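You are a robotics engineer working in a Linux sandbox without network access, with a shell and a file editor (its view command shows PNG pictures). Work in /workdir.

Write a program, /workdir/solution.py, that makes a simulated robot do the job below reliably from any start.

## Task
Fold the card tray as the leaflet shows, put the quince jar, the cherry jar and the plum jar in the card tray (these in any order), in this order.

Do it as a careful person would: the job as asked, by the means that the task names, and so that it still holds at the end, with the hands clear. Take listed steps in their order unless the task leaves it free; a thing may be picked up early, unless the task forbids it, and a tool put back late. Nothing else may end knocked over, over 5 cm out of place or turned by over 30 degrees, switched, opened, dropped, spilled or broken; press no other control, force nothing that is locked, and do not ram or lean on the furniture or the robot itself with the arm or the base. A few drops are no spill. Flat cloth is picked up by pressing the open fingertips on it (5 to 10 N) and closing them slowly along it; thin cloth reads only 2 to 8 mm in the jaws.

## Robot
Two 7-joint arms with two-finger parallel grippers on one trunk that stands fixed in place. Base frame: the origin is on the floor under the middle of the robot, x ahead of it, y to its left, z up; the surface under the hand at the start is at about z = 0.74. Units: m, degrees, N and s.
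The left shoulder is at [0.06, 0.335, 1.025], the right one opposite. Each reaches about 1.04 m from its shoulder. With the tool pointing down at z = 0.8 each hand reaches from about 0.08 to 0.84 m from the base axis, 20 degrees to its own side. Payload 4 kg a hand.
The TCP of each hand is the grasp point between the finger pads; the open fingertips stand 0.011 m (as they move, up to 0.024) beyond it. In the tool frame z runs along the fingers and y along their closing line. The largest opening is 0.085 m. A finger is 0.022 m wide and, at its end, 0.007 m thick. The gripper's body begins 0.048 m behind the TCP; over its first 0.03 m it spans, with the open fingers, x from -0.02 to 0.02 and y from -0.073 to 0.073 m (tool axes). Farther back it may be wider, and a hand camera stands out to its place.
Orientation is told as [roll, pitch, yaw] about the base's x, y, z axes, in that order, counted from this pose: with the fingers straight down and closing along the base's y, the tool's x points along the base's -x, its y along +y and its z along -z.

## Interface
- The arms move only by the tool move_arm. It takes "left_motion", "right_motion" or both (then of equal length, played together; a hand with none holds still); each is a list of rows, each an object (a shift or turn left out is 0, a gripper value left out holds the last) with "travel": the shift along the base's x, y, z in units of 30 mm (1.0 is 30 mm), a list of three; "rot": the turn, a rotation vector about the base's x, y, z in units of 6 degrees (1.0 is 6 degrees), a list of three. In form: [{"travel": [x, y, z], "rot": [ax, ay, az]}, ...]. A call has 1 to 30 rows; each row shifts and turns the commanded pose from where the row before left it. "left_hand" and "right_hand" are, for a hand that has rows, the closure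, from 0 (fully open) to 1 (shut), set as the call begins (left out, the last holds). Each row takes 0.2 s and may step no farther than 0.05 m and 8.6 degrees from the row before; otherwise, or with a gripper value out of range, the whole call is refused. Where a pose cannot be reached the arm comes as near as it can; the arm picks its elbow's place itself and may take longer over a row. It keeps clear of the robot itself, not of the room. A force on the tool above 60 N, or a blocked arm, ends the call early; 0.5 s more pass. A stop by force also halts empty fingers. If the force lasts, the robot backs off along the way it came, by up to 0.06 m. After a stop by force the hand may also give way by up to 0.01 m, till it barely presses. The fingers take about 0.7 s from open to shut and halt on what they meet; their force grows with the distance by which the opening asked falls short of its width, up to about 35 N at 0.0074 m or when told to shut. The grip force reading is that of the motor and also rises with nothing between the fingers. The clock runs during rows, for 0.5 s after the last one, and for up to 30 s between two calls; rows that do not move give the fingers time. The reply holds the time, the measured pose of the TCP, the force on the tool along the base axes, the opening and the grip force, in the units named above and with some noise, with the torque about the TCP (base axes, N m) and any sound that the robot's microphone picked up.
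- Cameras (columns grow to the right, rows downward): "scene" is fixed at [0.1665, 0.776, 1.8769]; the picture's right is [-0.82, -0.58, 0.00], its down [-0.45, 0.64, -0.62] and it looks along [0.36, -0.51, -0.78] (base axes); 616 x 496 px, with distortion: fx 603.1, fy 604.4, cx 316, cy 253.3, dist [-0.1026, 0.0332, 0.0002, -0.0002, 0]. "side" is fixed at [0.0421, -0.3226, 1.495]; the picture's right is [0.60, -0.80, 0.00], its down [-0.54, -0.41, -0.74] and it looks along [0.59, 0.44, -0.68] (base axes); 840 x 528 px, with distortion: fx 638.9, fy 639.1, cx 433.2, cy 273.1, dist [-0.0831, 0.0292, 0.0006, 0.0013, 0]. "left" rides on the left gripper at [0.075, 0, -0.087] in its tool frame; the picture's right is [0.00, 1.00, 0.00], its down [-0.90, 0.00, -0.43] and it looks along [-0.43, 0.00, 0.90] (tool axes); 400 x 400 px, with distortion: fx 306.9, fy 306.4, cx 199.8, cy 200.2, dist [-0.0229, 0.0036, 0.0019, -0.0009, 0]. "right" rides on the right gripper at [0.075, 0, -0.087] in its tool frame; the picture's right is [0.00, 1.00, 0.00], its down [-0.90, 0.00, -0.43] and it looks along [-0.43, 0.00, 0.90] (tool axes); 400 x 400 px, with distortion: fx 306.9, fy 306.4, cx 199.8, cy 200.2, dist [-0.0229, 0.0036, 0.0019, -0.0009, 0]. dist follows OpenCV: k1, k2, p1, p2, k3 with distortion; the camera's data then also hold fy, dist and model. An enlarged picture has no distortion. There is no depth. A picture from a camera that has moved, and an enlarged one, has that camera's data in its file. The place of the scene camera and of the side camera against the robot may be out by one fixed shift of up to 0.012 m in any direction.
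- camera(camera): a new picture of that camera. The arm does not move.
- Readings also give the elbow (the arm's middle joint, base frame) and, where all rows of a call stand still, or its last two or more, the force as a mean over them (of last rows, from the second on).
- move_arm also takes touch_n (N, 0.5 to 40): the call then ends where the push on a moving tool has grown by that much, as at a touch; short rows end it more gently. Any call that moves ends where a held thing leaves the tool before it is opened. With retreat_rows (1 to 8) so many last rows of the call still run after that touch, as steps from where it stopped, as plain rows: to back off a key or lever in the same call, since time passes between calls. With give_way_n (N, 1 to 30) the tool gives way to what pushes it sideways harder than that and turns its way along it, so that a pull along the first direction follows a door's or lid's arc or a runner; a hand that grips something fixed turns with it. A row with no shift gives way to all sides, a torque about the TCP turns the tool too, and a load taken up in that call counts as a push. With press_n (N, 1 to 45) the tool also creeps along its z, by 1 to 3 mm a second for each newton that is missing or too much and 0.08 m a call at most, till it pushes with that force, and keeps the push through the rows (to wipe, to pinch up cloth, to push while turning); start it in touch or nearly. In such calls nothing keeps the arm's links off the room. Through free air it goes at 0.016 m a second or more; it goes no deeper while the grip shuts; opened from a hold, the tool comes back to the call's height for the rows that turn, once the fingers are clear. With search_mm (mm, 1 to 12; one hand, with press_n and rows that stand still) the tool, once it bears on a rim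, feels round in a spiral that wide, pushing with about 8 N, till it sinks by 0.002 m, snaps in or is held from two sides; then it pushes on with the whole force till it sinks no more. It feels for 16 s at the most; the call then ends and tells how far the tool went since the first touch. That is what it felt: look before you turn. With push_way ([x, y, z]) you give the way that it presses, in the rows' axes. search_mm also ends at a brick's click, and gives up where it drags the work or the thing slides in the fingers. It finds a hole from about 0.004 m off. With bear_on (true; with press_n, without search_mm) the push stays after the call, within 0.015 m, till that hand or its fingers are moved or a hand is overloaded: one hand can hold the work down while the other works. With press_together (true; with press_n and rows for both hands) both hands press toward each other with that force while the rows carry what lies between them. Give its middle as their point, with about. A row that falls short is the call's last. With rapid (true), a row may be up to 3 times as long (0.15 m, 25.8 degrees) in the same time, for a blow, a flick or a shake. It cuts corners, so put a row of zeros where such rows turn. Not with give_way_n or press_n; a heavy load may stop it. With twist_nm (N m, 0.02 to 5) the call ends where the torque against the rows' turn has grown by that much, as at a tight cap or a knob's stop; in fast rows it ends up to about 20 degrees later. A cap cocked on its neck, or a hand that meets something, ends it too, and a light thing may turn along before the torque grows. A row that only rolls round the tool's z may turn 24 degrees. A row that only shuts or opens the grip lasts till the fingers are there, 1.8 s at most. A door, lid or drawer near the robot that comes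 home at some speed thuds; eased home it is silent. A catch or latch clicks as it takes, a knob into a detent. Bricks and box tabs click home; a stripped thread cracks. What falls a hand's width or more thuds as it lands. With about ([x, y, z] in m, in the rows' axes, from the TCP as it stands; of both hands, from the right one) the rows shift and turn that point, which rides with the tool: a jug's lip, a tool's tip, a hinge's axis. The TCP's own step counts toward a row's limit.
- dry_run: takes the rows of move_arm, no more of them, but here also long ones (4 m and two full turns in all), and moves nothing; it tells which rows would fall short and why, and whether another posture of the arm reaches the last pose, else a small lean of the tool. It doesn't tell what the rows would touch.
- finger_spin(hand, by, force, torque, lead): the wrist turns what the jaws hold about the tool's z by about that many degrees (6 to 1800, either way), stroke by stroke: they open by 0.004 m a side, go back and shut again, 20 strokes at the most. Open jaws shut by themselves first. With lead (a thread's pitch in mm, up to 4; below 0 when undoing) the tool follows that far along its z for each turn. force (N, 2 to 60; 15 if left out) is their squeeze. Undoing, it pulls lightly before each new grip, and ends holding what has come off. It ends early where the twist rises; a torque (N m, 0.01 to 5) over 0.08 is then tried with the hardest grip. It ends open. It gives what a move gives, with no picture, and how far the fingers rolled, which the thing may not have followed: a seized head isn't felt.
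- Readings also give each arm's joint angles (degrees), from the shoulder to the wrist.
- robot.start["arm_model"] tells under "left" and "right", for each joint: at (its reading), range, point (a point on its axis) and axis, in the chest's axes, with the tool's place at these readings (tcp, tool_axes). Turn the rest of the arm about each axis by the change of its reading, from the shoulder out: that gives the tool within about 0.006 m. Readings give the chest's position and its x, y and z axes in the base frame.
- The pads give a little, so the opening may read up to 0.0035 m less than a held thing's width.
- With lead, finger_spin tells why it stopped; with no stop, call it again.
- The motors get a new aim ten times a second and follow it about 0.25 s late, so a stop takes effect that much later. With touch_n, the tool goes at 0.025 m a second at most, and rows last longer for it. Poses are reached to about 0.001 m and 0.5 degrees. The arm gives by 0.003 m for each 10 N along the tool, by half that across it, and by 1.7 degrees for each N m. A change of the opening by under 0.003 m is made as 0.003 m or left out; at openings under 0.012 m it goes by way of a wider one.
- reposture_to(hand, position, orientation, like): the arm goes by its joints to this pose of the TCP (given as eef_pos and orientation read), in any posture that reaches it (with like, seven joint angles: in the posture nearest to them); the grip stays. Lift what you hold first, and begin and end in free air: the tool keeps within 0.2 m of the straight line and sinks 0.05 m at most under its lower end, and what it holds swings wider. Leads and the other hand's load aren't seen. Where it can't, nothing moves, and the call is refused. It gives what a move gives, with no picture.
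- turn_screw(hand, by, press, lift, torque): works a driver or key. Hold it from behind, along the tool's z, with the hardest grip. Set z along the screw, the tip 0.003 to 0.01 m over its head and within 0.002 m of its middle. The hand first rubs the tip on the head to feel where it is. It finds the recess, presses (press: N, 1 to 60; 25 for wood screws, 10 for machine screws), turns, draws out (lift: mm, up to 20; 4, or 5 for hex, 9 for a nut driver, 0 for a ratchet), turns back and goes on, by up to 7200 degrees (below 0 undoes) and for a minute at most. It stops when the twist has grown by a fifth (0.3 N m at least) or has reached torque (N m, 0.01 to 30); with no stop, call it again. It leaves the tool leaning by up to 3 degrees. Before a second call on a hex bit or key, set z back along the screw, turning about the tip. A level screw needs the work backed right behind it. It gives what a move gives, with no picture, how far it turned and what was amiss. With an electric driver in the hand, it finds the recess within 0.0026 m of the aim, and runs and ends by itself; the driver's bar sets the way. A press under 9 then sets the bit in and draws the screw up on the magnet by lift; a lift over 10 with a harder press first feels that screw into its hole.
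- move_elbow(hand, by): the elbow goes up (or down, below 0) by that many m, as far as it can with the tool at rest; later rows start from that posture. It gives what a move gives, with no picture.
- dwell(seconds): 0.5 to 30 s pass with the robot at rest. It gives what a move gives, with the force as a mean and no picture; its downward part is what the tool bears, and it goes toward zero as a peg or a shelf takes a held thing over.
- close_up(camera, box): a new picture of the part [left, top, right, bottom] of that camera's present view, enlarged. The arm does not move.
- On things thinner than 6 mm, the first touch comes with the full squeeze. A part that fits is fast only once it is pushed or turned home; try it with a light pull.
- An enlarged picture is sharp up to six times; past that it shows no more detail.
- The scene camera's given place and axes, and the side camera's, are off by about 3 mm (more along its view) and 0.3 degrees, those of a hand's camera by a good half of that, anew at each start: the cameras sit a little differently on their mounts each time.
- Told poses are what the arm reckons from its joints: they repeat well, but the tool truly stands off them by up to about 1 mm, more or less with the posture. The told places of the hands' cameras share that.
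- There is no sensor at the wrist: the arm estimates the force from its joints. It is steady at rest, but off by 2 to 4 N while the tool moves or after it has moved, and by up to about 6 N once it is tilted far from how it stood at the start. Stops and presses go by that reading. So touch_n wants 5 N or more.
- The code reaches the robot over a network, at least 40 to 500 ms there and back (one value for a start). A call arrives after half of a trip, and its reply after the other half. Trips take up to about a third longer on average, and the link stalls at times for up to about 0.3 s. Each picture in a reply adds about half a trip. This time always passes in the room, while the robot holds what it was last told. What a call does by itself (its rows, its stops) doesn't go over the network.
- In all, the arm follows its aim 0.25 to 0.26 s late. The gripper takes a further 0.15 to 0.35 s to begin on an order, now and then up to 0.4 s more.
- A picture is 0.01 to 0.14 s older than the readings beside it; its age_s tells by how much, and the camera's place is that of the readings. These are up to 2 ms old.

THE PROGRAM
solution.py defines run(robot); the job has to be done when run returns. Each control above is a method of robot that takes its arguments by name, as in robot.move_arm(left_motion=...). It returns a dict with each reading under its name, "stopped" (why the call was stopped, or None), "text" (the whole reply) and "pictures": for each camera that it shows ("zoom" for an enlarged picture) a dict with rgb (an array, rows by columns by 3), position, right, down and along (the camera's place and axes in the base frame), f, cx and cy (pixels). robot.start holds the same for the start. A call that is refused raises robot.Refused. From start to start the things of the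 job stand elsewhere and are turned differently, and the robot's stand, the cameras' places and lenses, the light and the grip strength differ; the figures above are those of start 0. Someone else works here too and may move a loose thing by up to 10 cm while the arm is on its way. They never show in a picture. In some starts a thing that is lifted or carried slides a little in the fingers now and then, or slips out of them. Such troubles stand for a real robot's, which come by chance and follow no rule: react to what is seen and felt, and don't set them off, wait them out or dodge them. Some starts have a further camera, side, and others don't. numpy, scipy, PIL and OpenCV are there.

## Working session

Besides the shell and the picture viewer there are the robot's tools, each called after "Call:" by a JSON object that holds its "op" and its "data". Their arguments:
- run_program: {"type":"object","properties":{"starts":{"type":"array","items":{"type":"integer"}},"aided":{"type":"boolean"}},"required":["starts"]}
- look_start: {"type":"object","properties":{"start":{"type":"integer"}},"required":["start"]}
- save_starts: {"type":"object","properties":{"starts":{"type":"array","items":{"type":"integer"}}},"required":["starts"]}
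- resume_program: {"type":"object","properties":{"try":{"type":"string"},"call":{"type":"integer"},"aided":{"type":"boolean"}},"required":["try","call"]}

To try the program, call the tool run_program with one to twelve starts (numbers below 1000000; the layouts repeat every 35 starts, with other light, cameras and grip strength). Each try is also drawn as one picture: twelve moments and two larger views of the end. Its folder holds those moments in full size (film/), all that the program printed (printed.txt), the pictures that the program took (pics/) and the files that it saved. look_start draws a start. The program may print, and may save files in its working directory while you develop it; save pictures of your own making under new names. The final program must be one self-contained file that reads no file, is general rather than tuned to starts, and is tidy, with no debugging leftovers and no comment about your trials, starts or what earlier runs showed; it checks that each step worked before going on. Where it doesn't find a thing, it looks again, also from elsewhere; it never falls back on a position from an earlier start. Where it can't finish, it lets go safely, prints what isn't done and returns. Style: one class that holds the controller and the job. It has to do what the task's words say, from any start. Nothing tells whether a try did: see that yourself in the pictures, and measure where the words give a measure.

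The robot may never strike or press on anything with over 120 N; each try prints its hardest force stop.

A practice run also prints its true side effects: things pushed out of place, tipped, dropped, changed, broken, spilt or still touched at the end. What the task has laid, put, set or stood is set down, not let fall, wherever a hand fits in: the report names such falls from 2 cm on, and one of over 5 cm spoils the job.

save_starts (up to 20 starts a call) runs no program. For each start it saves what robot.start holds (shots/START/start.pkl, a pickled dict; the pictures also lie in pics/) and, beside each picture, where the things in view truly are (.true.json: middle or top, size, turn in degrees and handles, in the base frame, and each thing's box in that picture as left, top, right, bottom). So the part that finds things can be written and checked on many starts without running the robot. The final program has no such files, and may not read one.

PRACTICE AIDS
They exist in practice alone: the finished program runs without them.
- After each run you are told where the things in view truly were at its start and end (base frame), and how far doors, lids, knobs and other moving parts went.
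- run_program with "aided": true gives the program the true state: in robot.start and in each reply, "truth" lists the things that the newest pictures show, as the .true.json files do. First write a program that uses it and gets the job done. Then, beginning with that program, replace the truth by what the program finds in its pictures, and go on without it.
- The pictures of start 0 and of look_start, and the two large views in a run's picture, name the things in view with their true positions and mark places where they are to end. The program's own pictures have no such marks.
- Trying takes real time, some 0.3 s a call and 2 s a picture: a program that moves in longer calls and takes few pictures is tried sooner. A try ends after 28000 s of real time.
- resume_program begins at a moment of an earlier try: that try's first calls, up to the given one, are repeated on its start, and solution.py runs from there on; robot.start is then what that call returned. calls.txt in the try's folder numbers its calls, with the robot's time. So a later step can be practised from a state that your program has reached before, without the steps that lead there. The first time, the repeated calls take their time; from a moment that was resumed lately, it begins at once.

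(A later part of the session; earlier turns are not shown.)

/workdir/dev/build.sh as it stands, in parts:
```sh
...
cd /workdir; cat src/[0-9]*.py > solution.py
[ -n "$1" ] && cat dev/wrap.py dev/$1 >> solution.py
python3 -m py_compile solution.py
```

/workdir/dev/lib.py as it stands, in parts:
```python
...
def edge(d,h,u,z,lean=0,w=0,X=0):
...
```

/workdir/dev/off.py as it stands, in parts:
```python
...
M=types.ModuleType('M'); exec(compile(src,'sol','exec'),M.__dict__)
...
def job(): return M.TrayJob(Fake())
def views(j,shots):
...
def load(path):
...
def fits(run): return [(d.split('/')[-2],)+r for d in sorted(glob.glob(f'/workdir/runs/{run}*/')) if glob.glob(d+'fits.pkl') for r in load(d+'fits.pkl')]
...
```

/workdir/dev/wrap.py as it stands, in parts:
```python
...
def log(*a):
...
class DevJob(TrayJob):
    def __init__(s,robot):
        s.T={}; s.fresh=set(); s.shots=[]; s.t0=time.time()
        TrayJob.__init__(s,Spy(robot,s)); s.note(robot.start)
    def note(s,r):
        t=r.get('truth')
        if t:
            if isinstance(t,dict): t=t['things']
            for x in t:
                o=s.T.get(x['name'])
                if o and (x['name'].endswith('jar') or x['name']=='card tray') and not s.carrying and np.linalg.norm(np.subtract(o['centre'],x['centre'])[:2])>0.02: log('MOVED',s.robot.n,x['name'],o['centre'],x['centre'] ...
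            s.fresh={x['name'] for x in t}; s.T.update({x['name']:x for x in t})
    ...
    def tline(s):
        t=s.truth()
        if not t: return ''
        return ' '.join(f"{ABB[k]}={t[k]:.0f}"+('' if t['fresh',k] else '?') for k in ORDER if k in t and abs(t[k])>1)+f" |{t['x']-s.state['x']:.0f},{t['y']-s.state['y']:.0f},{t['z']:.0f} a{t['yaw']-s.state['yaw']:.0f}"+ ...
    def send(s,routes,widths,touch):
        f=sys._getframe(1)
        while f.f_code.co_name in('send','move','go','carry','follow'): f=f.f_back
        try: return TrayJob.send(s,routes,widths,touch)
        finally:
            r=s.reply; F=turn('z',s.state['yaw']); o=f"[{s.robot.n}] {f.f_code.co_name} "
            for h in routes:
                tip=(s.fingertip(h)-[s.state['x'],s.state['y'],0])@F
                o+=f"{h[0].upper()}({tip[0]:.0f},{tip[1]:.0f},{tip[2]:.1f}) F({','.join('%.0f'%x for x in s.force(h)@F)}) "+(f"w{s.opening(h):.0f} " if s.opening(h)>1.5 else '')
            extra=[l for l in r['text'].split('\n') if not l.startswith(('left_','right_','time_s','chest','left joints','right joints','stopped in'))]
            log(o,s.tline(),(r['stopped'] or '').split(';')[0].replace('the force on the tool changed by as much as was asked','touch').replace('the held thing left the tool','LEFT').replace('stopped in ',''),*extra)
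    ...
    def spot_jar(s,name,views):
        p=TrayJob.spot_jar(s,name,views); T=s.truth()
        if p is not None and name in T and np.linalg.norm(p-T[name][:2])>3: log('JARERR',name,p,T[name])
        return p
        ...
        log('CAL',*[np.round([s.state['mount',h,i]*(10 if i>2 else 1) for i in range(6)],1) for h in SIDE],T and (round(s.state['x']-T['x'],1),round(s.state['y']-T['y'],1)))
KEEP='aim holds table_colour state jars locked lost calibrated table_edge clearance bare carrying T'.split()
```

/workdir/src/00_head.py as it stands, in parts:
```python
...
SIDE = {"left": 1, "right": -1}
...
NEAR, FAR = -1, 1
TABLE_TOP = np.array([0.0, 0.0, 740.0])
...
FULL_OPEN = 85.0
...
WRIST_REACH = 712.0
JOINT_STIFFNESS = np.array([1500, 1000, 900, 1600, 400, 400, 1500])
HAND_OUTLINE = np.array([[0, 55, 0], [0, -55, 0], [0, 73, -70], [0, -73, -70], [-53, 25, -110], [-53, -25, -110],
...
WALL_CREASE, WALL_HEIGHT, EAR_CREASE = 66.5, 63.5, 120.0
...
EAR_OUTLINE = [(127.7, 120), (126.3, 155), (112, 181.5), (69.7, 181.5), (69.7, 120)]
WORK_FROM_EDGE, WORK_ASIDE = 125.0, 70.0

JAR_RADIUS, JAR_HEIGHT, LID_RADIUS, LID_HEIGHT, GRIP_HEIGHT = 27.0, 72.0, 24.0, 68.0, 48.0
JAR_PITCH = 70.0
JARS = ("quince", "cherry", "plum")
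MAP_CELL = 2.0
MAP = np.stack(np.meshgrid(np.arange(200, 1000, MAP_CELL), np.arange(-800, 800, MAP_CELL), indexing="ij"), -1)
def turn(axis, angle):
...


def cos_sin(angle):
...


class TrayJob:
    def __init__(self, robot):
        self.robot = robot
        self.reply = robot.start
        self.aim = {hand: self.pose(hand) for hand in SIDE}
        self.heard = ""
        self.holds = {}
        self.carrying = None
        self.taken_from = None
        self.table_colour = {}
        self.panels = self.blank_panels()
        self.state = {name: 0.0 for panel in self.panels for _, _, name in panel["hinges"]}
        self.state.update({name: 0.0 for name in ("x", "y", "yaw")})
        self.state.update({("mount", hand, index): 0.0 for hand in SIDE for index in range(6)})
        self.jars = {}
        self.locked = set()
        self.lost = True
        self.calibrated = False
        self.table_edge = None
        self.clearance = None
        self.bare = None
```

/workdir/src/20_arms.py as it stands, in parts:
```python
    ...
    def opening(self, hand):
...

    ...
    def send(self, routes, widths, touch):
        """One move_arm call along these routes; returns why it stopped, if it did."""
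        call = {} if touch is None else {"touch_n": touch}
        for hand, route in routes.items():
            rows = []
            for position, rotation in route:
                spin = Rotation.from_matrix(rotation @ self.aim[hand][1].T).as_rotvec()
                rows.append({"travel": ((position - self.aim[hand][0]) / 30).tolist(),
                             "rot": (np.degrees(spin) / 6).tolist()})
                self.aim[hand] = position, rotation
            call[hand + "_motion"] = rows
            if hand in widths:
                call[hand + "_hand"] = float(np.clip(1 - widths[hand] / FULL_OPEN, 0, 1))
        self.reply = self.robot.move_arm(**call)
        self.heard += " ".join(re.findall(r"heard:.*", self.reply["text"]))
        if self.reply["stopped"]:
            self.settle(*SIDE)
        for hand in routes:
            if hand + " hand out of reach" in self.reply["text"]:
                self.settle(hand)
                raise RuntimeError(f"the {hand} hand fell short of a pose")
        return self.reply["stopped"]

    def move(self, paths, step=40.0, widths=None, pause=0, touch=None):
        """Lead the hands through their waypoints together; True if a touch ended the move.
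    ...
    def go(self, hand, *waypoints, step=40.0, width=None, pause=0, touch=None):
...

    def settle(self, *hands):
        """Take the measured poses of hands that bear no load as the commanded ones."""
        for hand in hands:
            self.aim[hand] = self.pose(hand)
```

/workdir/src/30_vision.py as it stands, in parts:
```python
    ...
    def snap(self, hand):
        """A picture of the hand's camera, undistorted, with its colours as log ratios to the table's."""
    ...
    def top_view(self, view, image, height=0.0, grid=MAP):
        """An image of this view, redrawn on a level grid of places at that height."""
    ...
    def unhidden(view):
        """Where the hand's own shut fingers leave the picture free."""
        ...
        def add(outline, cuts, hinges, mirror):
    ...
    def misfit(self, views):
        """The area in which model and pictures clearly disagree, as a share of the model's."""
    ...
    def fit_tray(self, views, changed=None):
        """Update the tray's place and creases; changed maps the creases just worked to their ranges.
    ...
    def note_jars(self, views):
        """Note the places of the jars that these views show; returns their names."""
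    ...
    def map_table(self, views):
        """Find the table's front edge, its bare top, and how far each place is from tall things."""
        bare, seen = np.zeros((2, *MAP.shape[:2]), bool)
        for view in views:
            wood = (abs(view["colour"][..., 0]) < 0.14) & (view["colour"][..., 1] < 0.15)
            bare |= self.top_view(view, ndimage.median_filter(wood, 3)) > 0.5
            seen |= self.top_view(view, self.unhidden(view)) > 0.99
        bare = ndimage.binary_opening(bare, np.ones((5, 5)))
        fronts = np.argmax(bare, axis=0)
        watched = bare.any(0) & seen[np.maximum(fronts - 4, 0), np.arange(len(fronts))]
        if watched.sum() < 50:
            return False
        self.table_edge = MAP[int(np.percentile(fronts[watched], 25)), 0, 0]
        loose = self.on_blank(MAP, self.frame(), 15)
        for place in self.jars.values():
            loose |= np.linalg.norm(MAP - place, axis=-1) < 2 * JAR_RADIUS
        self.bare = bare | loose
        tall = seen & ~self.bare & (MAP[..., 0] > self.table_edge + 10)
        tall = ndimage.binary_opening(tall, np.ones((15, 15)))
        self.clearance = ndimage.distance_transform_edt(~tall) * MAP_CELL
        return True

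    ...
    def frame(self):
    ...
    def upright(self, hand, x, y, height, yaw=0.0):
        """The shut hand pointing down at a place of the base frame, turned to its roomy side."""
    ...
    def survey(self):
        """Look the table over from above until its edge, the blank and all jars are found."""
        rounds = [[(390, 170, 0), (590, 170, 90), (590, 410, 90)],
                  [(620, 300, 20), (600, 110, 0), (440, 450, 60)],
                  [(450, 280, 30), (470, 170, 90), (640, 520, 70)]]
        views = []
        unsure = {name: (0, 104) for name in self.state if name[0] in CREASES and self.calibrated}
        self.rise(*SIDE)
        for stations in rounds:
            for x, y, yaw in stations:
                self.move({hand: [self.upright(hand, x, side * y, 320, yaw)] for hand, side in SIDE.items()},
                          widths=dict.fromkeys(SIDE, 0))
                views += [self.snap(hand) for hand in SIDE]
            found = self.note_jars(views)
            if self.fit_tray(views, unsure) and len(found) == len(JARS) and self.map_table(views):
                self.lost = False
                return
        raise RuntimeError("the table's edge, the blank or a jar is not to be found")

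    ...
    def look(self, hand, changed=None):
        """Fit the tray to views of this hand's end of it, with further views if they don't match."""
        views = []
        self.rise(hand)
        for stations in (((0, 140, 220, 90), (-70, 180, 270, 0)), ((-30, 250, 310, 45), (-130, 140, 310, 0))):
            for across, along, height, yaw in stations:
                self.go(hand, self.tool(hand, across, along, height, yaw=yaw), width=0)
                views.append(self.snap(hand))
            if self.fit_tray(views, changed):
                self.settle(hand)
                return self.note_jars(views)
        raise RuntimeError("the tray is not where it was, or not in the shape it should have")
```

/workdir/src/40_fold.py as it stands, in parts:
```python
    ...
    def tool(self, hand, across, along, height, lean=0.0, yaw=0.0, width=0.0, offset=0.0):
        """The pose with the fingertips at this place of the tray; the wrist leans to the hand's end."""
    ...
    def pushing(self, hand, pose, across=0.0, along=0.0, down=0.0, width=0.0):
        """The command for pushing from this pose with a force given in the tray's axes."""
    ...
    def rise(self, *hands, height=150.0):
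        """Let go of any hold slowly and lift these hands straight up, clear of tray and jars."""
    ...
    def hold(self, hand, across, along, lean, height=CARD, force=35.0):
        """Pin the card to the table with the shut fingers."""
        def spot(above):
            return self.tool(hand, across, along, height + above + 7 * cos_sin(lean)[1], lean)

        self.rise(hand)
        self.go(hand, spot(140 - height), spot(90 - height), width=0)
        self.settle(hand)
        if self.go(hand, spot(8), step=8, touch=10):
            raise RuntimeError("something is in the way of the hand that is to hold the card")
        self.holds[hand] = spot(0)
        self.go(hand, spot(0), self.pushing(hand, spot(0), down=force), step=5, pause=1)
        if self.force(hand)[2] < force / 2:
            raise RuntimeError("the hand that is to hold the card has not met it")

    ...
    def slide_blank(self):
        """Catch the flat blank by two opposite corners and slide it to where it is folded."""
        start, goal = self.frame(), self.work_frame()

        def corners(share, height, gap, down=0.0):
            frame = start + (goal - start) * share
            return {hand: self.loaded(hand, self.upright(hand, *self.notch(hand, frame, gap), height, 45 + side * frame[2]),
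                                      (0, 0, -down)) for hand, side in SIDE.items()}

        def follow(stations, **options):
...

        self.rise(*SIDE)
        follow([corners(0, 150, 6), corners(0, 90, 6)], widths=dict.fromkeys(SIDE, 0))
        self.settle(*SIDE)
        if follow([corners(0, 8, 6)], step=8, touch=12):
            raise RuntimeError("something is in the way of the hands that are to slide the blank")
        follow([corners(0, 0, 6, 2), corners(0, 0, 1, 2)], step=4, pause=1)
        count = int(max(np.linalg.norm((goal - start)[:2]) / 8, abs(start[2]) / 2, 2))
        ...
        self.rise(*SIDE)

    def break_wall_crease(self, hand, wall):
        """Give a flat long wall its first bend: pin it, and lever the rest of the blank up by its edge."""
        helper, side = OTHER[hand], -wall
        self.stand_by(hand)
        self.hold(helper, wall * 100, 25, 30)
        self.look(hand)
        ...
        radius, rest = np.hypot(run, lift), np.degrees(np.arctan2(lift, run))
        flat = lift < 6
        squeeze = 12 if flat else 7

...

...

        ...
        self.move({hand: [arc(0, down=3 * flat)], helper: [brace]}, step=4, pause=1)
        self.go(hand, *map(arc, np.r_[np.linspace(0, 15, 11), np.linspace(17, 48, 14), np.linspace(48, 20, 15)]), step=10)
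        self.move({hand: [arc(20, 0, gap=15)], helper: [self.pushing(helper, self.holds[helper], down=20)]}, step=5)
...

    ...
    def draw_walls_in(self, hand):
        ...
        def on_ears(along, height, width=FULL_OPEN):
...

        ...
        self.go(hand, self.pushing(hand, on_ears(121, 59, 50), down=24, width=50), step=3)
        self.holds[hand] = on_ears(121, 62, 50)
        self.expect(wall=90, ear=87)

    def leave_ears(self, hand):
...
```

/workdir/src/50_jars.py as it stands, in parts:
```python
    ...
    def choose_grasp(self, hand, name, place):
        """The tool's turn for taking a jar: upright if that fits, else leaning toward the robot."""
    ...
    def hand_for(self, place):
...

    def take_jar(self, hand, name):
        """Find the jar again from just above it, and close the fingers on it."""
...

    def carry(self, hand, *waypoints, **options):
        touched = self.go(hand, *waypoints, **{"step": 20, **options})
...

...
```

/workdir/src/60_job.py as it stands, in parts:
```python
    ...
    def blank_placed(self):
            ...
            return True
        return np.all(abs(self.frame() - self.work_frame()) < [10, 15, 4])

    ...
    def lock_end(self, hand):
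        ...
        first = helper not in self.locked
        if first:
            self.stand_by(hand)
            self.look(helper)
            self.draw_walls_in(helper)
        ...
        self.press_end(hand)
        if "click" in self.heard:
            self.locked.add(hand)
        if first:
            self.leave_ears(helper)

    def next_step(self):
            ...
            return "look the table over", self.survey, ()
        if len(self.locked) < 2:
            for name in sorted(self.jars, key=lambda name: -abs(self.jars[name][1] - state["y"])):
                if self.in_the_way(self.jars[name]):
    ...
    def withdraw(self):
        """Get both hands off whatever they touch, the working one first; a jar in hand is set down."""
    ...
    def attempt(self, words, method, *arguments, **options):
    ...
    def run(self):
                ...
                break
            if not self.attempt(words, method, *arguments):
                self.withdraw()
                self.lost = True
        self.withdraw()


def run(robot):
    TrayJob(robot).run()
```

```bash
cd /workdir; W=200 ./lg 053 'MOVED|FAIL|JARERR' | cut -c1-160; W=220 ./lg 053_start3 '.' '1,8p'; W=170 ./lg 053_start1 'break_wall|hold|STEP.*crease' '1,14p'
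```

```text
## 053_start0
JARERR cherry [815.5 -192.4] [808. -190. 37.]
MOVED 46 card tray [0.611, -0.013, 0.741] [0.563, 0.07, 0.742] -61.0 -86.0
JARERR quince [657.9 442.5] [656. 440. 36.]
JARERR quince [659.1 442.8] [656. 440. 36.]
JARERR quince [658.1 442.9] [656. 440. 36.]
JARERR quince [658.5 443.5] [656. 440. 36.]
JARERR quince [658.2 443.1] [656. 440. 36.]
JARERR quince [658.2 443.1] [656. 440. 36.]
JARERR quince [657.9 443. ] [656. 440. 36.]
JARERR quince [658. 443.5] [656. 440. 36.]
JARERR cherry [676. -334.7] [672. -339. 36.]
JARERR cherry [676.3 -334.9] [672. -339. 36.]
JARERR plum [775.2 -280.2] [768. -283. 36.]
JARERR cherry [674.7 -333. ] [672. -339. 36.]
JARERR plum [773.3 -277.7] [768. -283. 36.]
JARERR quince [658.1 442.8] [656. 440. 36.]
JARERR quince [657.9 443.1] [656. 440. 36.]
JARERR quince [657.9 443.1] [656. 440. 36.]
JARERR cherry [674.9 -333.9] [672. -339. 36.]
JARERR quince [658.3 442.8] [656. 440. 36.]
JARERR quince [658.1 443.3] [656. 440. 36.]
JARERR quince [658.1 442.9] [656. 440. 36.]
JARERR cherry [677.3 -337.2] [672. -339. 36.]
JARERR plum [774.2 -279.6] [768. -283. 36.]
JARERR plum [771.9 -282.3] [768. -283. 36.]
JARERR plum [720.4 -236.9] [717. -238. 36.]
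JARERR plum [568.9 78.1] [566. 71. 39.]
JARERR plum [570.3 64.3] [566. 71. 39.]
JARERR cherry [574.3 2.2] [571. -3. 39.]
JARERR plum [568.4 78.5] [566. 71. 39.]
## 053_start1
JARERR cherry [617.2 -316.4] [619. -319. 36.]
JARERR plum [748.3 -297.1] [749. -300. 36.]
MOVED 11 quince jar [0.593, 0.339, 0.776] [0.642, 0.317, 0.776] 22.0 24.0
MOVED 49 card tray [0.614, -0.018, 0.741] [0.566, 0.069, 0.742] 65.0 89.0
JARERR quince [655.7 380. ] [653. 378. 36.]
JARERR quince [655.3 380. ] [653. 378. 36.]
JARERR quince [655.3 380. ] [653. 378. 36.]
JARERR quince [655.8 379.8] [653. 378. 36.]
JARERR quince [655.8 380. ] [653. 378. 36.]
## 053_start2
JARERR quince [564. 274.1] [560. 270. 36.]
JARERR cherry [679.9 -368. ] [683. -369. 36.]
JARERR plum [582.3 -347. ] [585. -349. 36.]
JARERR quince [560.3 274.1] [560. 270. 36.]
JARERR quince [654.8 384.2] [655. 381. 36.]
MOVED 34 card tray [0.68, 0.056, 0.741] [0.565, 0.071, 0.742] -85.0 -89.0
JARERR quince [660.3 381.8] [655. 381. 36.]
JARERR quince [660.5 381.6] [655. 381. 36.]
JARERR quince [660.4 381.7] [655. 381. 36.]
JARERR quince [660.3 381.6] [655. 381. 36.]
JARERR quince [660.1 381.8] [655. 381. 36.]
JARERR quince [660.3 381.6] [655. 381. 36.]
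JARERR quince [660.3 381.8] [655. 381. 36.]
JARERR quince [660.8 381.8] [655. 381. 36.]
JARERR quince [660.6 381.5] [655. 381. 36.]
JARERR quince [660.6 381.7] [655. 381. 36.]
JARERR quince [660.3 381.7] [655. 381. 36.]
JARERR quince [660.5 381.9] [655. 381. 36.]
JARERR quince [659.6 381.9] [655. 381. 36.]
JARERR quince [660. 381.5] [655. 381. 36.]
JARERR quince [659.9 382.1] [655. 381. 36.]
JARERR quince [660.2 381.8] [655. 381. 36.]
JARERR quince [660.3 382.2] [655. 381. 36.]
JARERR quince [660.3 381.8] [655. 381. 36.]
## 053_start3
FAIL 4 look the table over the right hand fell short of a pose
FAIL 6 draw a hand back the right hand fell short of a pose
FAIL 10 look the table over the right hand fell short of a pose
FAIL 12 draw a hand back the right hand fell short of a pose
FAIL 16 look the table over the right hand fell short of a pose
FAIL 18 draw a hand back the right hand fell short of a pose
FAIL 20 draw a hand back the right hand fell short of a pose
## 053_start4
JARERR plum [769.6 -280.7] [769. -277. 36.]
JARERR cherry [545.6 -332.1] [544. -328. 36.]
JARERR cherry [544.5 -360. ] [544. -356. 36.]
JARERR plum [770.9 -281.8] [769. -277. 36.]
MOVED 59 card tray [0.65, -0.044, 0.741] [0.523, 0.069, 0.742] 82.0 88.0
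JARERR quince [651.1 377.8] [648. 376. 36.]
JARERR quince [651.5 377.4] [648. 376. 36.]
JARERR quince [651. 377.7] [648. 376. 36.]
JARERR quince [651.2 377.5] [648. 376. 36.]
JARERR quince [651.5 377.6] [648. 376. 36.]
JARERR quince [650.7 377.6] [648. 376. 36.]
JARERR quince [651.6 377.5] [648. 376. 36.]
JARERR quince [651.1 377.7] [648. 376. 36.]
JARERR plum [733.4 -372.3] [724. -367. 36.]
JARERR plum [733.6 -372.6] [724. -367. 36.]
JARERR plum [733.8 -372. ] [724. -367. 36.]
JARERR plum [733.9 -372.3] [724. -367. 36.]
JARERR quince [651.4 377.5] [648. 376. 36.]
JARERR quince [651. 377.9] [648. 376. 36.]
JARERR quince [651.3 377.6] [648. 376. 36.]
JARERR plum [731. -368.] [724. -367. 36.]
JARERR quince [651.2 377.3] [648. 376. 36.]
JARERR quince [651. 377.9] [648. 376. 36.]
JARERR quince [651.1 377.6] [648. 376. 36.]
JARERR plum [733. -372.2] [724. -367. 36.]
JARERR plum [733.6 -372.3] [724. -367. 36.]
JARERR plum [733.6 -372.5] [724. -367. 36.]
JARERR cherry [528.1 68.2] [525. 73. 39.]
JARERR cherry [528.3 78.1] [525. 73. 39.]
JARERR plum [732.8 -371.8] [724. -367. 36.]
JARERR cherry [529.8 67.4] [525. 73. 39.]
JARERR plum [527.9 -5.9] [525. -2. 39.]
JARERR cherry [528.6 78.3] [525. 73. 39.]
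JARERR plum [529.4 1.8] [525. -2. 39.]
## 053_start5
JARERR plum [474.1 -305.9] [477. -305. 36.]
JARERR plum [474.2 -303.4] [477. -305. 36.]
MOVED 13 plum jar [0.477, -0.305, 0.776] [0.449, -0.266, 0.776] 45.0 51.0
MOVED 14 plum jar [0.449, -0.266, 0.776] [0.428, -0.237, 0.776] 51.0 53.0
FAIL 15 move the plum jar aside the fingers have not closed on the plum jar
MOVED 52 card tray [0.536, 0.052, 0.741] [0.477, 0.071, 0.742] 59.0 88.0
JARERR quince [673.8 400.6] [668. 397. 36.]
JARERR quince [674.1 401.4] [668. 397. 36.]
JARERR quince [673.6 400.2] [668. 397. 36.]
JARERR quince [673.6 400.6] [668. 397. 36.]
JARERR quince [671.6 399.3] [668. 397. 36.]
JARERR plum [482.3 67.4] [480. 70. 39.]
JARERR plum [485. 76.3] [480. 70. 39.]
JARERR plum [485.7 62.9] [480. 70. 39.]
JARERR cherry [481.1 -8.4] [479. -5. 39.]
JARERR cherry [483.8 -0.5] [479. -5. 39.]
JARERR plum [485.5 76.7] [480. 70. 39.]
## 053_start3
## 053_start1sed: -e expression #1, char 5: extra characters after command
sed: -e expression #1, char 6: extra characters after command
```

```bash
cd /workdir; W=200 ./lg 053_start2 'STEP.*roll|heard|hold ' | tail -n 14 | sed -E 's/NW=[0-9]+\?? FW=[0-9]+\?? LNE=[0-9]+\?? LFE=[0-9]+\?? RNE=[0-9]+\?? RFE=[0-9]+\?? //'; W=200 ./lg 053_start5 '.' | grep -B7 -A1 FAIL
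```

```text
STEP 198 t=460/1037 roll and lock the left end edge 438.0 q[660.3 381.7] c[679.9 -368 ] p[582.3 -347 ]
[258] hold L(0,119,90.0) F(-2,4,1) LO=90 LT=70 LI=109 RO=44 RT=3 RI=24 |-1,2,2 a0 
[259] hold L(0,119,74.5) F(-1,3,3) LO=90 LT=70 LI=109 RO=44 RT=3 RI=24 |-1,2,2 a0 
[260] hold L(0,119,66.4) F(-4,3,29) LO=90 LT=71 LI=108 RO=44 RT=3 RI=24 |-1,2,1 a0 
[263] leave_ears R(0,-95,175.2) F(1,2,-1) w50 LO=90 LT=95 LI=86 RO=44? RT=3 RI=24 |-1,2,2 a0 heard: click, click
STEP 263 t=592/1431 roll and lock the left end edge 438.0 q[660 381.5] c[679.9 -368 ] p[582.3 -347 ]
[302] hold L(0,118,89.2) F(-1,2,0) LO=90 LT=92 LI=87 RO=43 RT=3 RI=24 |-1,2,2 a1 
[303] hold L(0,119,75.0) F(-3,3,2) LO=90 LT=92 LI=87 RO=43 RT=3 RI=24 |-1,2,2 a1 
[304] hold L(0,120,64.3) F(-2,2,23) LO=90 LT=92 LI=87 RO=43 RT=3 RI=24 |-1,2,1 a1 
STEP 307 t=676/1648 roll and lock the left end edge 438.0 q[660.2 381.8] c[679.9 -368 ] p[582.3 -347 ]
[346] hold L(0,119,89.8) F(-2,1,2) LO=90 LT=91 LI=88 RO=43 RT=3 RI=24 |-1,2,2 a0 
[347] hold L(0,119,73.7) F(-1,2,0) LO=90 LT=91 LI=88 RO=43 RT=3 RI=24 |-1,2,2 a0 
[348] hold L(0,119,64.3) F(-1,1,22) LO=90 LT=94 LI=87 RO=43 RT=3 RI=24 |-1,2,1 a0 
STEP 350 t=758/1823 roll and lock the left end edge 438.0 q[660.3 381.8] c[679.9 -368 ] p[582.3 -347 ]
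[11] take_jar R(129,-339,121.2) F(0,1,-1) w85 |0,1,1 a0 
JARERR plum [474.2 -303.4] [477. -305. 36.]
MOVED 13 plum jar [0.477, -0.305, 0.776] [0.449, -0.266, 0.776] 45.0 51.0
[13] take_jar R(127,-337,96.6) F(1,1,-1) w85 |0,1,1 a0 
MOVED 14 plum jar [0.449, -0.266, 0.776] [0.428, -0.237, 0.776] 51.0 53.0
[14] take_jar R(128,-336,36.4) F(0,1,1) w85 |0,1,1 a0 
[15] take_jar R(128,-336,23.9) F(0,0,-1) |0,1,1 a0 
FAIL 15 move the plum jar aside the fingers have not closed on the plum jar
[16] stand_by L(-40,220,170.6) F(0,-1,2) |0,1,1 a0 
```

```bash
cd /workdir; W=260 ./lg 053_start3 '.' '1,5' ; W=170 ./lg 053_start1 'break_wall|hold|STEP.*crease' '1,14';  W=200 ./lg 053_start2 '.' | grep -E "^\[2(3[4-9]|[45][0-9]|6[0-3])\]" | sed -E 's/LNE=[0-9]+\?? LFE=[0-9]+\?? RNE=[0-9]+\?? RFE=[0-9]+\?? //; s/RO=.*RI=[0-9]+\??//'; python3 -c "
import pickle
for s in range(35):
    d=pickle.load(open(f'/workdir/shots/{s}/start.pkl','rb')); print(s,d['right_joint angles'],d['left_joint angles']) if s in (2,3,4) else 0"
```

```text
## 053_start3
STEP 0 t=0/0 look the table over edge None 
[1] survey L(390,170,319.6) F(-1,1,-1) R(390,-170,321.1) F(0,0,1) |646,-155,1 a12 
[4] survey L(473,170,319.9) F(1,0,-1) R(457,-171,319.3) F(-3,-1,0) |646,-155,1 a12 right hand out of reach, approached as far as the arm can: row 5 (row 5: joint 6, 7 at its end (1 is at the shoulder); short by 0.017 m and 8.0 degrees)
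FAIL 4 look the table over the right hand fell short of a pose
[5] stand_by L(-40,219,170.1) F(0,1,-1) |646,-155,1 a12 
## 053_start1
STEP 57 t=96/155 crease the far wall edge 438.0 q[653 376.5] c[616.7 -359.9] p[748.3 -297.1]
[59] hold R(100,-25,92.5) F(0,-1,0) |1,-1,2 a0 
[60] hold R(100,-25,15.2) F(0,0,0) |1,-1,2 a0 
[61] hold R(99,-26,1.9) F(1,1,26) |1,-1,2 a0 
[66] break_wall_crease L(-149,20,10.3) F(1,1,0) |1,-1,2 a0 
[67] break_wall_crease L(-145,21,-0.6) F(0,1,0) |1,-1,2 a0 
[68] break_wall_crease L(-140,21,-0.5) F(-9,1,1) R(99,-26,1.9) F(5,2,27) |1,-1,2 a0 
[69] break_wall_crease L(-89,21,125.2) F(1,1,1) |0,-1,2 a0 
[70] break_wall_crease L(-123,21,68.3) F(1,1,1) |0,-1,2 a0 
[71] break_wall_crease L(-141,20,68.7) F(1,1,0) R(99,-26,2.4) F(1,0,13) |0,-1,2 a0 
[72] break_wall_crease L(-161,21,130.5) F(0,1,1) |0,-1,2 a0 
STEP 80 t=148/242 crease the far wall edge 438.0 q[655.3 380 ] c[616.7 -359.9] p[748.3 -297.1]
[82] hold R(101,-24,93.9) F(0,-1,-1) |0,0,2 a0 
[83] hold R(99,-26,14.3) F(-1,0,1) |0,0,2 a0 
[234] look L(-70,180,271.2) F(1,2,0) NW=91 FW=92 LO=50? LT=48 LI=26  |-1,0,1 a0 
[236] roll_end L(0,182,108.0) F(1,1,2) w54 NW=91 FW=92? LO=50 LT=48 LI=26  |0,1,1 a0 
[237] roll_end L(0,98,47.0) F(-2,4,5) w55 NW=91? FW=91 LO=90 LT=67 LI=47  |-1,1,1 a1 
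[238] roll_end L(1,101,31.3) F(-2,1,4) w51 NW=91? FW=91 LO=90 LT=69 LI=61  |-1,1,1 a1 
[239] roll_end L(1,103,22.7) F(-2,2,4) w45 NW=91? FW=91 LO=90 LT=71 LI=70  |-1,1,1 a1 
[240] roll_end L(1,108,15.0) F(-2,2,5) w36 NW=91? FW=91 LO=90 LT=71 LI=80  |-1,1,1 a1 
[241] roll_end L(1,115,10.9) F(-2,2,5) w30 NW=91? FW=91 LO=90 LT=72 LI=91  |-1,1,1 a1 
[242] roll_end L(1,117,10.0) F(-2,2,5) w24 NW=91? FW=91 LO=90 LT=72 LI=97  |-1,1,1 a1 
[243] roll_end L(0,119,8.8) F(0,0,0) w18 NW=91? FW=91 LO=90 LT=72 LI=102  |-1,1,1 a1 row 3 (left hand): LEFT
[244] roll_end L(0,119,8.8) F(-1,2,2) w18 R(-2,-121,51.5) F(0,1,12) w54 NW=91? FW=91 LO=90 LT=72 LI=102  |-1,1,1 a1 
[245] roll_end L(0,120,9.1) F(0,0,1) w16 NW=91? FW=91 LO=90 LT=70 LI=105  |-1,1,2 a1 
[246] roll_end L(1,122,8.8) F(-1,0,1) w12 NW=91? FW=90 LO=90 LT=69 LI=110  |-1,2,2 a1 row 3 (left hand): LEFT
[247] roll_end L(0,122,8.5) F(1,1,2) w12 R(-3,-120,51.1) F(-2,2,13) w54 NW=91? FW=91 LO=90 LT=69 LI=110  |-1,2,1 a1 
[248] roll_end L(-1,122,9.1) F(0,-1,1) w11 NW=91? FW=91 LO=90 LT=70 LI=110  |-1,2,2 a1 
[249] roll_end L(0,122,8.6) F(-1,0,1) w14 NW=91? FW=91 LO=90 LT=70 LI=109  |-1,2,2 a1 
[250] roll_end L(-1,119,8.3) F(-1,2,1) w26 NW=91? FW=91 LO=90 LT=70 LI=109  |-1,2,2 a1 
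[251] roll_end L(0,112,8.9) F(-2,2,0) w50 NW=91? FW=91 LO=90 LT=70 LI=109  |-1,1,2 a1 
[252] roll_end L(0,125,150.6) F(-2,1,-1) w50 NW=91 FW=91 LO=90 LT=70 LI=109  |-1,1,2 a1 
[253] rise L(0,124,153.9) F(-2,3,0) w50 NW=91 FW=91 LO=90 LT=70 LI=109  |-1,1,2 a1 
[254] look L(1,139,219.6) F(-2,1,-1) NW=91 FW=91 LO=90 LT=70 LI=109  |-1,1,2 a1 
[256] look L(-69,179,270.1) F(0,3,-1) NW=91 FW=91 LO=90? LT=70 LI=109  |-1,1,2 a1 
[258] hold L(0,119,90.0) F(-2,4,1) NW=91 FW=91? LO=90 LT=70 LI=109  |-1,2,2 a0 
[259] hold L(0,119,74.5) F(-1,3,3) NW=91 FW=91? LO=90 LT=70 LI=109  |-1,2,2 a0 
[260] hold L(0,119,66.4) F(-4,3,29) NW=91 FW=91? LO=90 LT=71 LI=108  |-1,2,1 a0 
[261] leave_ears R(0,-118,61.8) F(1,-1,-1) w50 NW=91? FW=91 LO=90 LT=71 LI=108  |-1,2,1 a0 row 6 (right hand): LEFT
[262] leave_ears L(0,119,66.4) F(-3,2,31) R(0,-118,75.1) F(-1,0,-3) w50 NW=91? FW=91 LO=90 LT=72 LI=107  |-1,2,1 a0 
[263] leave_ears R(0,-95,175.2) F(1,2,-1) w50 NW=89 FW=89 LO=90 LT=95 LI=86  |-1,2,2 a0 heard: click, click
2 [-38.2, 32.2, -77.9, 83.7, 31.3, 89.0, 141.8] [7.5, 19.8, -30.4, 78.7, 9.9, 84.2, 142.6]
3 [10.2, 36.6, 50.5, 76.3, -27.9, 79.7, -140.5] [39.7, 18.2, -5.0, 86.5, 1.6, 75.4, 135.1]
4 [-37.6, 39.1, -68.2, 81.3, 36.2, 83.5, 150.0] [5.5, 18.4, -30.0, 82.7, 9.1, 81.3, 144.5]
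```

```bash
cd /workdir; python3 -c "
import pickle,numpy as np
for s in range(35):
    d=pickle.load(open(f'/workdir/shots/{s}/start.pkl','rb')); r,l=np.array(d['right_joint angles']),np.array(d['left_joint angles'])
    if r[6]<100 or l[6]<100 or r[2]>0 or l[2]>0 or s<2: print(s,r.round(),l.round(),np.round(d['right_eef_pos'],2),np.round(d['left_eef_pos'],2))
print(d['arm_model']['left']['range'],d['arm_model']['right']['range'],d['chest position'])
print(np.round([pickle.load(open(f'/workdir/shots/{s}/start.pkl','rb'))['chest position'][2] for s in range(35)],2))
"; cat dev/kin.py
```

```text
0 [ -7.  31. -45.  75.  22.  83. 143.] [ -4.  22. -44.  86.  15.  78. 139.] [ 0.52 -0.17  1.04] [0.44 0.14 1.05]
1 [-33.  37. -77.  87.  36.  84. 136.] [ -5.  32. -41.  78.  21.  78. 143.] [ 0.48 -0.25  1.03] [0.52 0.17 1.01]
3 [  10.   37.   50.   76.  -28.   80. -140.] [ 40.  18.  -5.  86.   2.  75. 135.] [ 0.55 -0.48  0.99] [0.37 0.03 1.04]
6 [  14.   22.   51.   80.  -17.   86. -144.] [ 24.  30. -19.  82.  10.  70. 136.] [ 0.47 -0.48  1.08] [0.46 0.04 0.97]
7 [  30.   27.   61.   89.  -24.   78. -146.] [ 14.  23. -26.  83.  10.  77. 140.] [ 0.49 -0.4   1.02] [0.45 0.1  1.03]
10 [  -6.   32.   39.   72.  -20.   82. -136.] [ 22.  37. -21.  50.  12.  95. 143.] [ 0.52 -0.57  1.03] [0.54 0.05 1.08]
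12 [  44.   23.   79.   89.  -23.   87. -144.] [ 24.  29. -20.  81.  10.  71. 136.] [ 0.45 -0.4   1.08] [0.46 0.04 0.98]
26 [  0.  34. -37.  80.  21.  73. 142.] [  36.   33.   62.   85.  -29.   79. -152.] [ 0.52 -0.14  0.98] [0.53 0.34 1.  ]
[[-175.0, 175.0], [-126.0, 126.0], [-175.0, 175.0], [2.0, 145.0], [-175.0, 175.0], [-117.0, 117.0], [-175.0, 175.0]] [[-175.0, 175.0], [-126.0, 126.0], [-175.0, 175.0], [2.0, 145.0], [-175.0, 175.0], [-117.0, 117.0], [-175.0, 175.0]] [0.0001, 0.0001, 1.0247]
[1.02 1.02 1.02 1.02 1.02 1.02 1.02 1.02 1.02 1.02 1.02 1.02 1.02 1.02
 1.02 1.02 1.02 1.02 1.02 1.02 1.02 1.02 1.02 1.02 1.02 1.02 1.02 1.02
 1.02 1.02 1.02 1.02 1.02 1.02 1.02]
import pickle,numpy as np
from scipy.spatial.transform import Rotation as Rot
st=pickle.load(open('/workdir/shots/20/start.pkl','rb')); M=st['arm_model']
def fk(h,q):
    m=M[h]; R=np.eye(3); t=np.zeros(3); pts=[];axs=[]
    for p,a,dq in zip(np.array(m['point']),np.array(m['axis']),np.radians(np.array(q)-m['at'])):
        pts.append(R@p+t); axs.append(R@a)
        Q=Rot.from_rotvec(a/np.linalg.norm(a)*dq).as_matrix(); t=t+R@(p-Q@p); R=R@Q
    tcp=R@np.array(m['tcp'])+t; pts=np.array(pts);axs=np.array(axs)
    J=np.vstack([np.cross(axs,tcp-pts).T,axs.T])
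    return tcp+[0,0,1.0248],R@np.array(m['tool_axes']).T,J,pts+[0,0,1.0248]
def raw(D):
    out=[];f=open(D+'/raw.pkl','rb')
    try:
        while 1: out.append(pickle.load(f))
    except EOFError: return out
```

```bash
cd /workdir; cat > /tmp/t3.py <<'EOF'
import sys; sys.path.insert(0,'/workdir/dev')
from off import *
from scipy import ndimage
for name,n,shots,before,changed,T,after in fits('051')+fits('053'):
    if len(shots)<6 or n>12: continue
    j=job(); vs=views(j,shots); j.state=dict(after); o=[]
    for v in vs:
        wood=(abs(v["colour"][..., 0]) < 0.14) & (v["colour"][..., 1] < 0.15)
        bare=j.top_view(v,ndimage.median_filter(wood,3))>0.5; seen=j.top_view(v,j.unhidden(v))>0.99
        bare=ndimage.binary_opening(bare,np.ones((5,5))); fr=np.argmax(bare,0); w=bare.any(0)&seen[np.maximum(fr-4,0),np.arange(len(fr))]
        o.append(f"cam{v['position'][0]:.0f}:"+(f"{M.MAP[int(np.percentile(fr[w],25)),0,0]:.0f}" if w.sum()>20 else '-'))
    j.note_jars(vs); j.map_table(vs); print(name,j.table_edge,*o)
EOF
python3 /tmp/t3.py
```

```text
051_start20 348.0 cam315:348 cam315:348 cam590:354 cam591:348 cam590:354 cam591:348
053_start0 438.0 cam315:438 cam315:442 cam590:452 cam591:446 cam590:450 cam591:446
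053_start1 438.0 cam316:438 cam314:440 cam590:454 cam589:448 cam590:454 cam590:448
053_start2 438.0 cam315:444 cam313:438 cam591:450 cam589:446 cam591:450 cam589:444
053_start4 392.0 cam314:392 cam317:396 cam591:402 cam591:396 cam590:402 cam591:398
053_start5 348.0 cam315:352 cam313:346 cam591:356 cam589:348 cam590:356 cam589:348
```

```bash
cd /workdir; cat > /tmp/t3.py <<'EOF'
import sys; sys.path.insert(0,'/workdir/dev')
from off import *
from scipy import ndimage
for name,n,shots,before,changed,T,after in fits('053_start[05]'):
    if len(shots)<6 or n>12: continue
    j=job(); vs=views(j,shots); j.state=dict(after); print(name)
    for v in vs:
        wood=(abs(v["colour"][..., 0]) < 0.14) & (v["colour"][..., 1] < 0.15)
        bare=j.top_view(v,ndimage.median_filter(wood,3))>0.5; seen=j.top_view(v,j.unhidden(v))>0.99
        bare=ndimage.binary_opening(bare,np.ones((5,5))); fr=np.argmax(bare,0); w=bare.any(0)&seen[np.maximum(fr-4,0),np.arange(len(fr))]
        print(v['position'].round(),*[f"{M.MAP[0,c,1]:.0f}:{M.MAP[fr[c],0,0]:.0f}" for c in range(0,800,30) if w[c]])
EOF
python3 /tmp/t3.py
```

```text
053_start0
[315. 170. 432.] -80:438 -20:438 220:438 280:438 340:438 400:440 520:688
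[ 315. -169.  433.] -440:442 -380:442 -320:442 -260:442 -200:442 -140:442 -80:442 -20:442 100:700 160:662
[590.  95. 431.] 40:730 100:698 160:660 220:452 280:452 340:452 400:452 460:452
[591. -94. 433.] -440:446 -380:446 -320:446 -260:448 -200:448 -140:448 -80:448
[590. 335. 432.] 280:450 340:450 400:452 460:452 520:452 580:452 640:452 700:452
[ 591. -334.  432.] -620:448 -560:446 -500:446 -440:448 -380:448 -320:448
053_start5
[315. 170. 431.] -140:576 -80:352 -20:652 40:350 100:352 160:352 220:352 280:352 340:350 400:352
[ 313. -170.  432.] -380:344 -320:346 -260:346 -200:346 -140:346 -80:346 -20:644 40:348 160:702
[591.  95. 431.] 100:354 160:354 220:356 280:356 340:356 400:356 460:356
[589. -94. 433.] -440:348 -380:348 -320:352 -260:352 -200:352 -140:568 -80:348
[590. 335. 432.] 340:356 400:356 460:356 520:356 580:356
[ 589. -334.  433.] -680:350 -620:348 -560:350 -500:350 -440:352 -380:352 -320:352
```

```bash
cd /workdir; python3 - <<'EOF'
p='src/00_head.py'; s=open(p).read()
s=s.replace('JAR_RADIUS, JAR_HEIGHT, LID_RADIUS, LID_HEIGHT, GRIP_HEIGHT = 27.0, 72.0, 24.0, 68.0, 48.0','JAR_RADIUS, JAR_HEIGHT, LID_RADIUS, GRIP_HEIGHT = 27.0, 72.0, 24.0, 48.0')
s=s.replace('WORK_FROM_EDGE, WORK_ASIDE = 125.0, 70.0','WORK_FROM_EDGE, WORK_ASIDE = 116.0, 70.0')
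s=s.replace('JOINT_STIFFNESS =','EASY_POSTURE = [-10, 28, -45, 82, 20, 80, 100]\nJOINT_STIFFNESS =')
s=s.replace('''        self.heard = ""
''','''        self.clicks = 0
''')
s=s.replace('''        self.holds = {}
''','''        self.holds = {}
        self.held_at = None
''')
open(p,'w').write(s)

p='src/20_arms.py'; s=open(p).read()
s=s.replace('''        self.heard += " ".join(re.findall(r"heard:.*", self.reply["text"]))
''','''        self.clicks += " ".join(re.findall(r"heard:.*", self.reply["text"])).count("click")
''')
s=s.replace('''    def settle(self, *hands):''','''    def take_posture(self):
        """Bring both arms, elbows out, to the posture in which the wrists have most room to turn."""
        for hand in sorted(SIDE, key=lambda hand: SIDE[hand] * self.aim[hand][0][1]):
            position, rotation = self.upright(hand, 470, SIDE[hand] * 280, 280, 45)
            self.rise(hand, height=240)
            self.reply = self.robot.reposture_to(hand=hand, position=((position + TABLE_TOP) / 1000).tolist(),
                                                 orientation=[0, 0, SIDE[hand] * 45], like=EASY_POSTURE)
            self.settle(hand)

    def settle(self, *hands):''')
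open(p,'w').write(s)

p='src/30_vision.py'; s=open(p).read()
s=s.replace('LID_HEIGHT','JAR_HEIGHT')
a=s.index('        bare, seen = np.zeros'); b=s.index('        loose = self.on_blank')
s=s[:a]+'''        bare, seen = np.zeros((2, *MAP.shape[:2]), bool)
        edges = []
        for view in views:
            wood = (abs(view["colour"][..., 0]) < 0.14) & (view["colour"][..., 1] < 0.15)
            wood = ndimage.binary_opening(self.top_view(view, ndimage.median_filter(wood, 3)) > 0.5, np.ones((5, 5)))
            free = self.top_view(view, self.unhidden(view)) > 0.99
            bare, seen = bare | wood, seen | free
            fronts = np.argmax(wood, axis=0)
            fronts = MAP[fronts[wood.any(0) & free[np.maximum(fronts - 4, 0), np.arange(len(fronts))]], 0, 0]
            fronts = fronts[fronts < view["position"][0] - 30]
            if len(fronts) > 50:
                edges.append(np.percentile(fronts, 25) - MAP_CELL)
        if len(edges) < 2:
            return False
        self.table_edge = np.median(edges)
'''+s[b:]
s=s.replace('''        self.rise(*SIDE)
        for stations in rounds:''','''        self.take_posture()
        for stations in rounds:''')
s=s.replace('''            if self.fit_tray(views, changed):
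                self.settle(hand)
''','''            if self.fit_tray(views, changed):
                if self.holds and np.any(abs(self.frame() - self.held_at) > [12, 12, 6]):
                    raise RuntimeError("the tray has moved from under the hand that holds it")
                self.settle(hand)
''')
open(p,'w').write(s)

p='src/40_fold.py'; s=open(p).read()
s=s.replace('''        self.holds[hand] = spot(0)
''','''        self.holds[hand], self.held_at = spot(0), self.frame()
''')
s=s.replace('''        self.holds[hand] = on_ears(121, 62, 50)
''','''        self.holds[hand], self.held_at = on_ears(121, 62, 50), self.frame()
''')
s=s.replace('''        self.settle(*SIDE)
        if follow([corners(0, 8, 6)]''','''        self.settle(*SIDE)
        if self.misfit([self.snap(hand) for hand in SIDE]) > 0.03:
            raise RuntimeError("the blank has been moved")
        if follow([corners(0, 8, 6)]''')
s=s.replace('''        self.hold(helper, wall * 100, 25, 30)''','''        self.hold(helper, 100 if wall == FAR else -86, 25, 30)''')
a=s.index('        flat = lift < 6'); b=s.index('        self.go(hand, *map(arc, np.r_[np.linspace(0, 15, 11)')
s=s[:a]+'''        depth, squeeze = (14, 12) if side == NEAR else (lift - 1.5, 8)

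        def finger(distance, height):
            return self.tool(hand, side * (distance - WALL_CREASE + 11), 20, height)

        def arc(angle, force=squeeze, gap=0.0):
            c, s = cos_sin(angle + rest)
            raising = 2.2 * min(1, angle / 15)
            pose = finger((radius - 0.5 + gap) * c, radius * s - depth)
            return self.pushing(hand, pose, wall * (force * c + raising * s), 0, force * s - raising * c)

        self.go(hand, finger(run + 7, 130), finger(run + 7, lift + 15))
        self.settle(hand)
        if self.go(hand, finger(run + 7, lift - depth), step=5, touch=12):
            self.go(hand, finger(run + 7, 0.5))
        brace = self.pushing(helper, self.holds[helper], side * squeeze * 0.4, 0, 35)
        self.move({hand: [arc(0)], helper: [brace]}, step=4, pause=1)
'''+s[b:]
s=s.replace('''        """Give a flat long wall its first bend: pin it, and lever the rest of the blank up by its edge."""''','''        """Give a flat long wall its first bend: pin it, and lever the rest of the blank up by its other edge.

        The finger gets its purchase where that edge overhangs the table, or already stands up.
        """''')
s=s.replace('''        self.go(hand, finger(run + 7, 130), finger(run + 7, lift + 15))
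        self.settle(hand)
        if self.go(hand, finger(run + 7, lift - depth), step=5, touch=12):
            self.go(hand, finger(run + 7, 0.5))
''','''        self.go(hand, finger(run + 7, 130), finger(run + 7, lift + 15))
        if self.go(hand, finger(run + 7, lift - depth), step=5, touch=14):
            raise RuntimeError("the finger did not get past the blank's edge")
''')
open(p,'w').write(s)

p='src/50_jars.py'; s=open(p).read()
a=s.index('    def take_jar('); b=s.index('    def carry(')
s=s[:a]+'''    def near_jar(self, hand, name):
        """Lower the open hand round a jar by stages, looking at each; False if the jar has moved."""
        rotation = self.choose_grasp(hand, name, self.jars[name])

        def above(distance):
            return np.r_[self.jars[name], GRIP_HEIGHT] - distance * rotation[:, 2], rotation

        self.rise(hand, height=130)
        self.go(hand, above(120), above(90), width=FULL_OPEN, pause=1)
        self.settle(hand)
        for distance in (90, 50, 0):
            if distance < 90 and self.go(hand, above(distance + 40), above(distance), step=14, touch=None if distance else 12):
                raise RuntimeError(f"the fingers met something on their way to the {name} jar")
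            expected = self.jars[name]
            if name not in self.note_jars([self.snap(hand)]):
                raise RuntimeError(f"the {name} jar is not where it was")
            if np.linalg.norm(self.jars[name] - expected) > (15 if distance == 90 else 8):
                return False
        return True

    def take_jar(self, hand, name):
        for _ in range(5):
            if self.hand_for(self.jars[name]) != hand:
                raise RuntimeError(f"the {name} jar has been moved over to the other hand's side")
            if self.near_jar(hand, name):
                break
        else:
            raise RuntimeError(f"the {name} jar does not stay in one place")
        self.go(hand, width=0, pause=5)
        if abs(self.opening(hand) - 2 * JAR_RADIUS) > 6:
            raise RuntimeError(f"the fingers have not closed on the {name} jar")
        self.carrying, self.taken_from = hand, self.aim[hand]

'''+s[b:]
open(p,'w').write(s)

p='src/60_job.py'; s=open(p).read()
s=s.replace("< [10, 15, 4])","< [7, 15, 5])")
s=s.replace('''        self.heard = ""
''','')
s=s.replace('''        if "click" in self.heard:
            self.locked.add(hand)
        if first:
            self.leave_ears(helper)
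''','''        if first:
            self.leave_ears(helper)
''')
s=s.replace('''        if len(self.locked) < 2:
            for name in sorted''','''        if len(self.locked) < 2:
            for name in sorted''')
s=s.replace('''            if not self.attempt(words, method, *arguments):
                self.withdraw()
                self.lost = True
''','''            if not self.attempt(words, method, *arguments):
                self.withdraw()
                self.lost = True
            if method == self.lock_end and self.clicks >= 2:
                self.locked.add(*arguments)
                self.clicks = 0
''')
open(p,'w').write(s)
p='dev/wrap.py'; s=open(p).read()
s=s.replace("np.linalg.norm(p-T[name][:2])>3: log('JARERR',name,p,T[name])","np.linalg.norm(p-T[name][:2])>(4 if len(views)==1 else 10): log('JARERR',len(views),name,p,T[name])")
s=s.replace("KEEP='aim","KEEP='held_at taken_from clicks aim")
s=s.replace("x['name']=='card tray') and not s.carrying","x['name']=='card tray') and not s.carrying and 'slide' not in s.doing")
s=s.replace("s.T={}; s.fresh","s.doing=''; s.T={}; s.fresh")
s=s.replace("        try: return TrayJob.send(s,routes,widths,touch)","        s.doing=f.f_code.co_name\n        try: return TrayJob.send(s,routes,widths,touch)")
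s=s.replace("""+(f" t{t['tilt']}" if t['tilt'] else '')""","""+(f" t{t['tilt']}" if t['tilt'] else '')+''.join(f" {j[0]}z{t[j][2]-36:.0f}t{t['tilt',j]}" for j in JARS if j in t and (t[j][2]>42 or t['tilt',j]))""")
open(p,'w').write(s)
EOF
grep -n "heard" src/*.py; sed -n '/def break_wall_crease/,/def raise_wall/p' src/40_fold.py; dev/build.sh full.py
```

```text
src/20_arms.py:73:        self.clicks += " ".join(re.findall(r"heard:.*", self.reply["text"])).count("click")
    def break_wall_crease(self, hand, wall):
        """Give a flat long wall its first bend: pin it, and lever the rest of the blank up by its other edge.

        The finger gets its purchase where that edge overhangs the table, or already stands up.
        """
        helper, side = OTHER[hand], -wall
        self.stand_by(hand)
        self.hold(helper, 100 if wall == FAR else -86, 25, 30)
        self.look(hand)
        c, s = cos_sin(max(self.state["wall", side], 0))
        run, lift = 2 * WALL_CREASE + WALL_HEIGHT * c, WALL_HEIGHT * s
        radius, rest = np.hypot(run, lift), np.degrees(np.arctan2(lift, run))
        depth, squeeze = (14, 12) if side == NEAR else (lift - 1.5, 8)

        def finger(distance, height):
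            return self.tool(hand, side * (distance - WALL_CREASE + 11), 20, height)

        def arc(angle, force=squeeze, gap=0.0):
            c, s = cos_sin(angle + rest)
            raising = 2.2 * min(1, angle / 15)
            pose = finger((radius - 0.5 + gap) * c, radius * s - depth)
            return self.pushing(hand, pose, wall * (force * c + raising * s), 0, force * s - raising * c)

        self.go(hand, finger(run + 7, 130), finger(run + 7, lift + 15))
        if self.go(hand, finger(run + 7, lift - depth), step=5, touch=14):
            raise RuntimeError("the finger did not get past the blank's edge")
        brace = self.pushing(helper, self.holds[helper], side * squeeze * 0.4, 0, 35)
        self.move({hand: [arc(0)], helper: [brace]}, step=4, pause=1)
        self.go(hand, *map(arc, np.r_[np.linspace(0, 15, 11), np.linspace(17, 48, 14), np.linspace(48, 20, 15)]), step=10)
        self.move({hand: [arc(20, 0, gap=15)], helper: [self.pushing(helper, self.holds[helper], down=20)]}, step=5)
        self.go(hand, finger(run + 20, 130))
        self.rise(helper)
        self.stand_by(helper)
        self.state["wall", wall] = 20.0
        self.look(hand, {("wall", wall): (0, 50), ("wall", side): (0, 60)})

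    def raise_wall(self, hand, wall):
```

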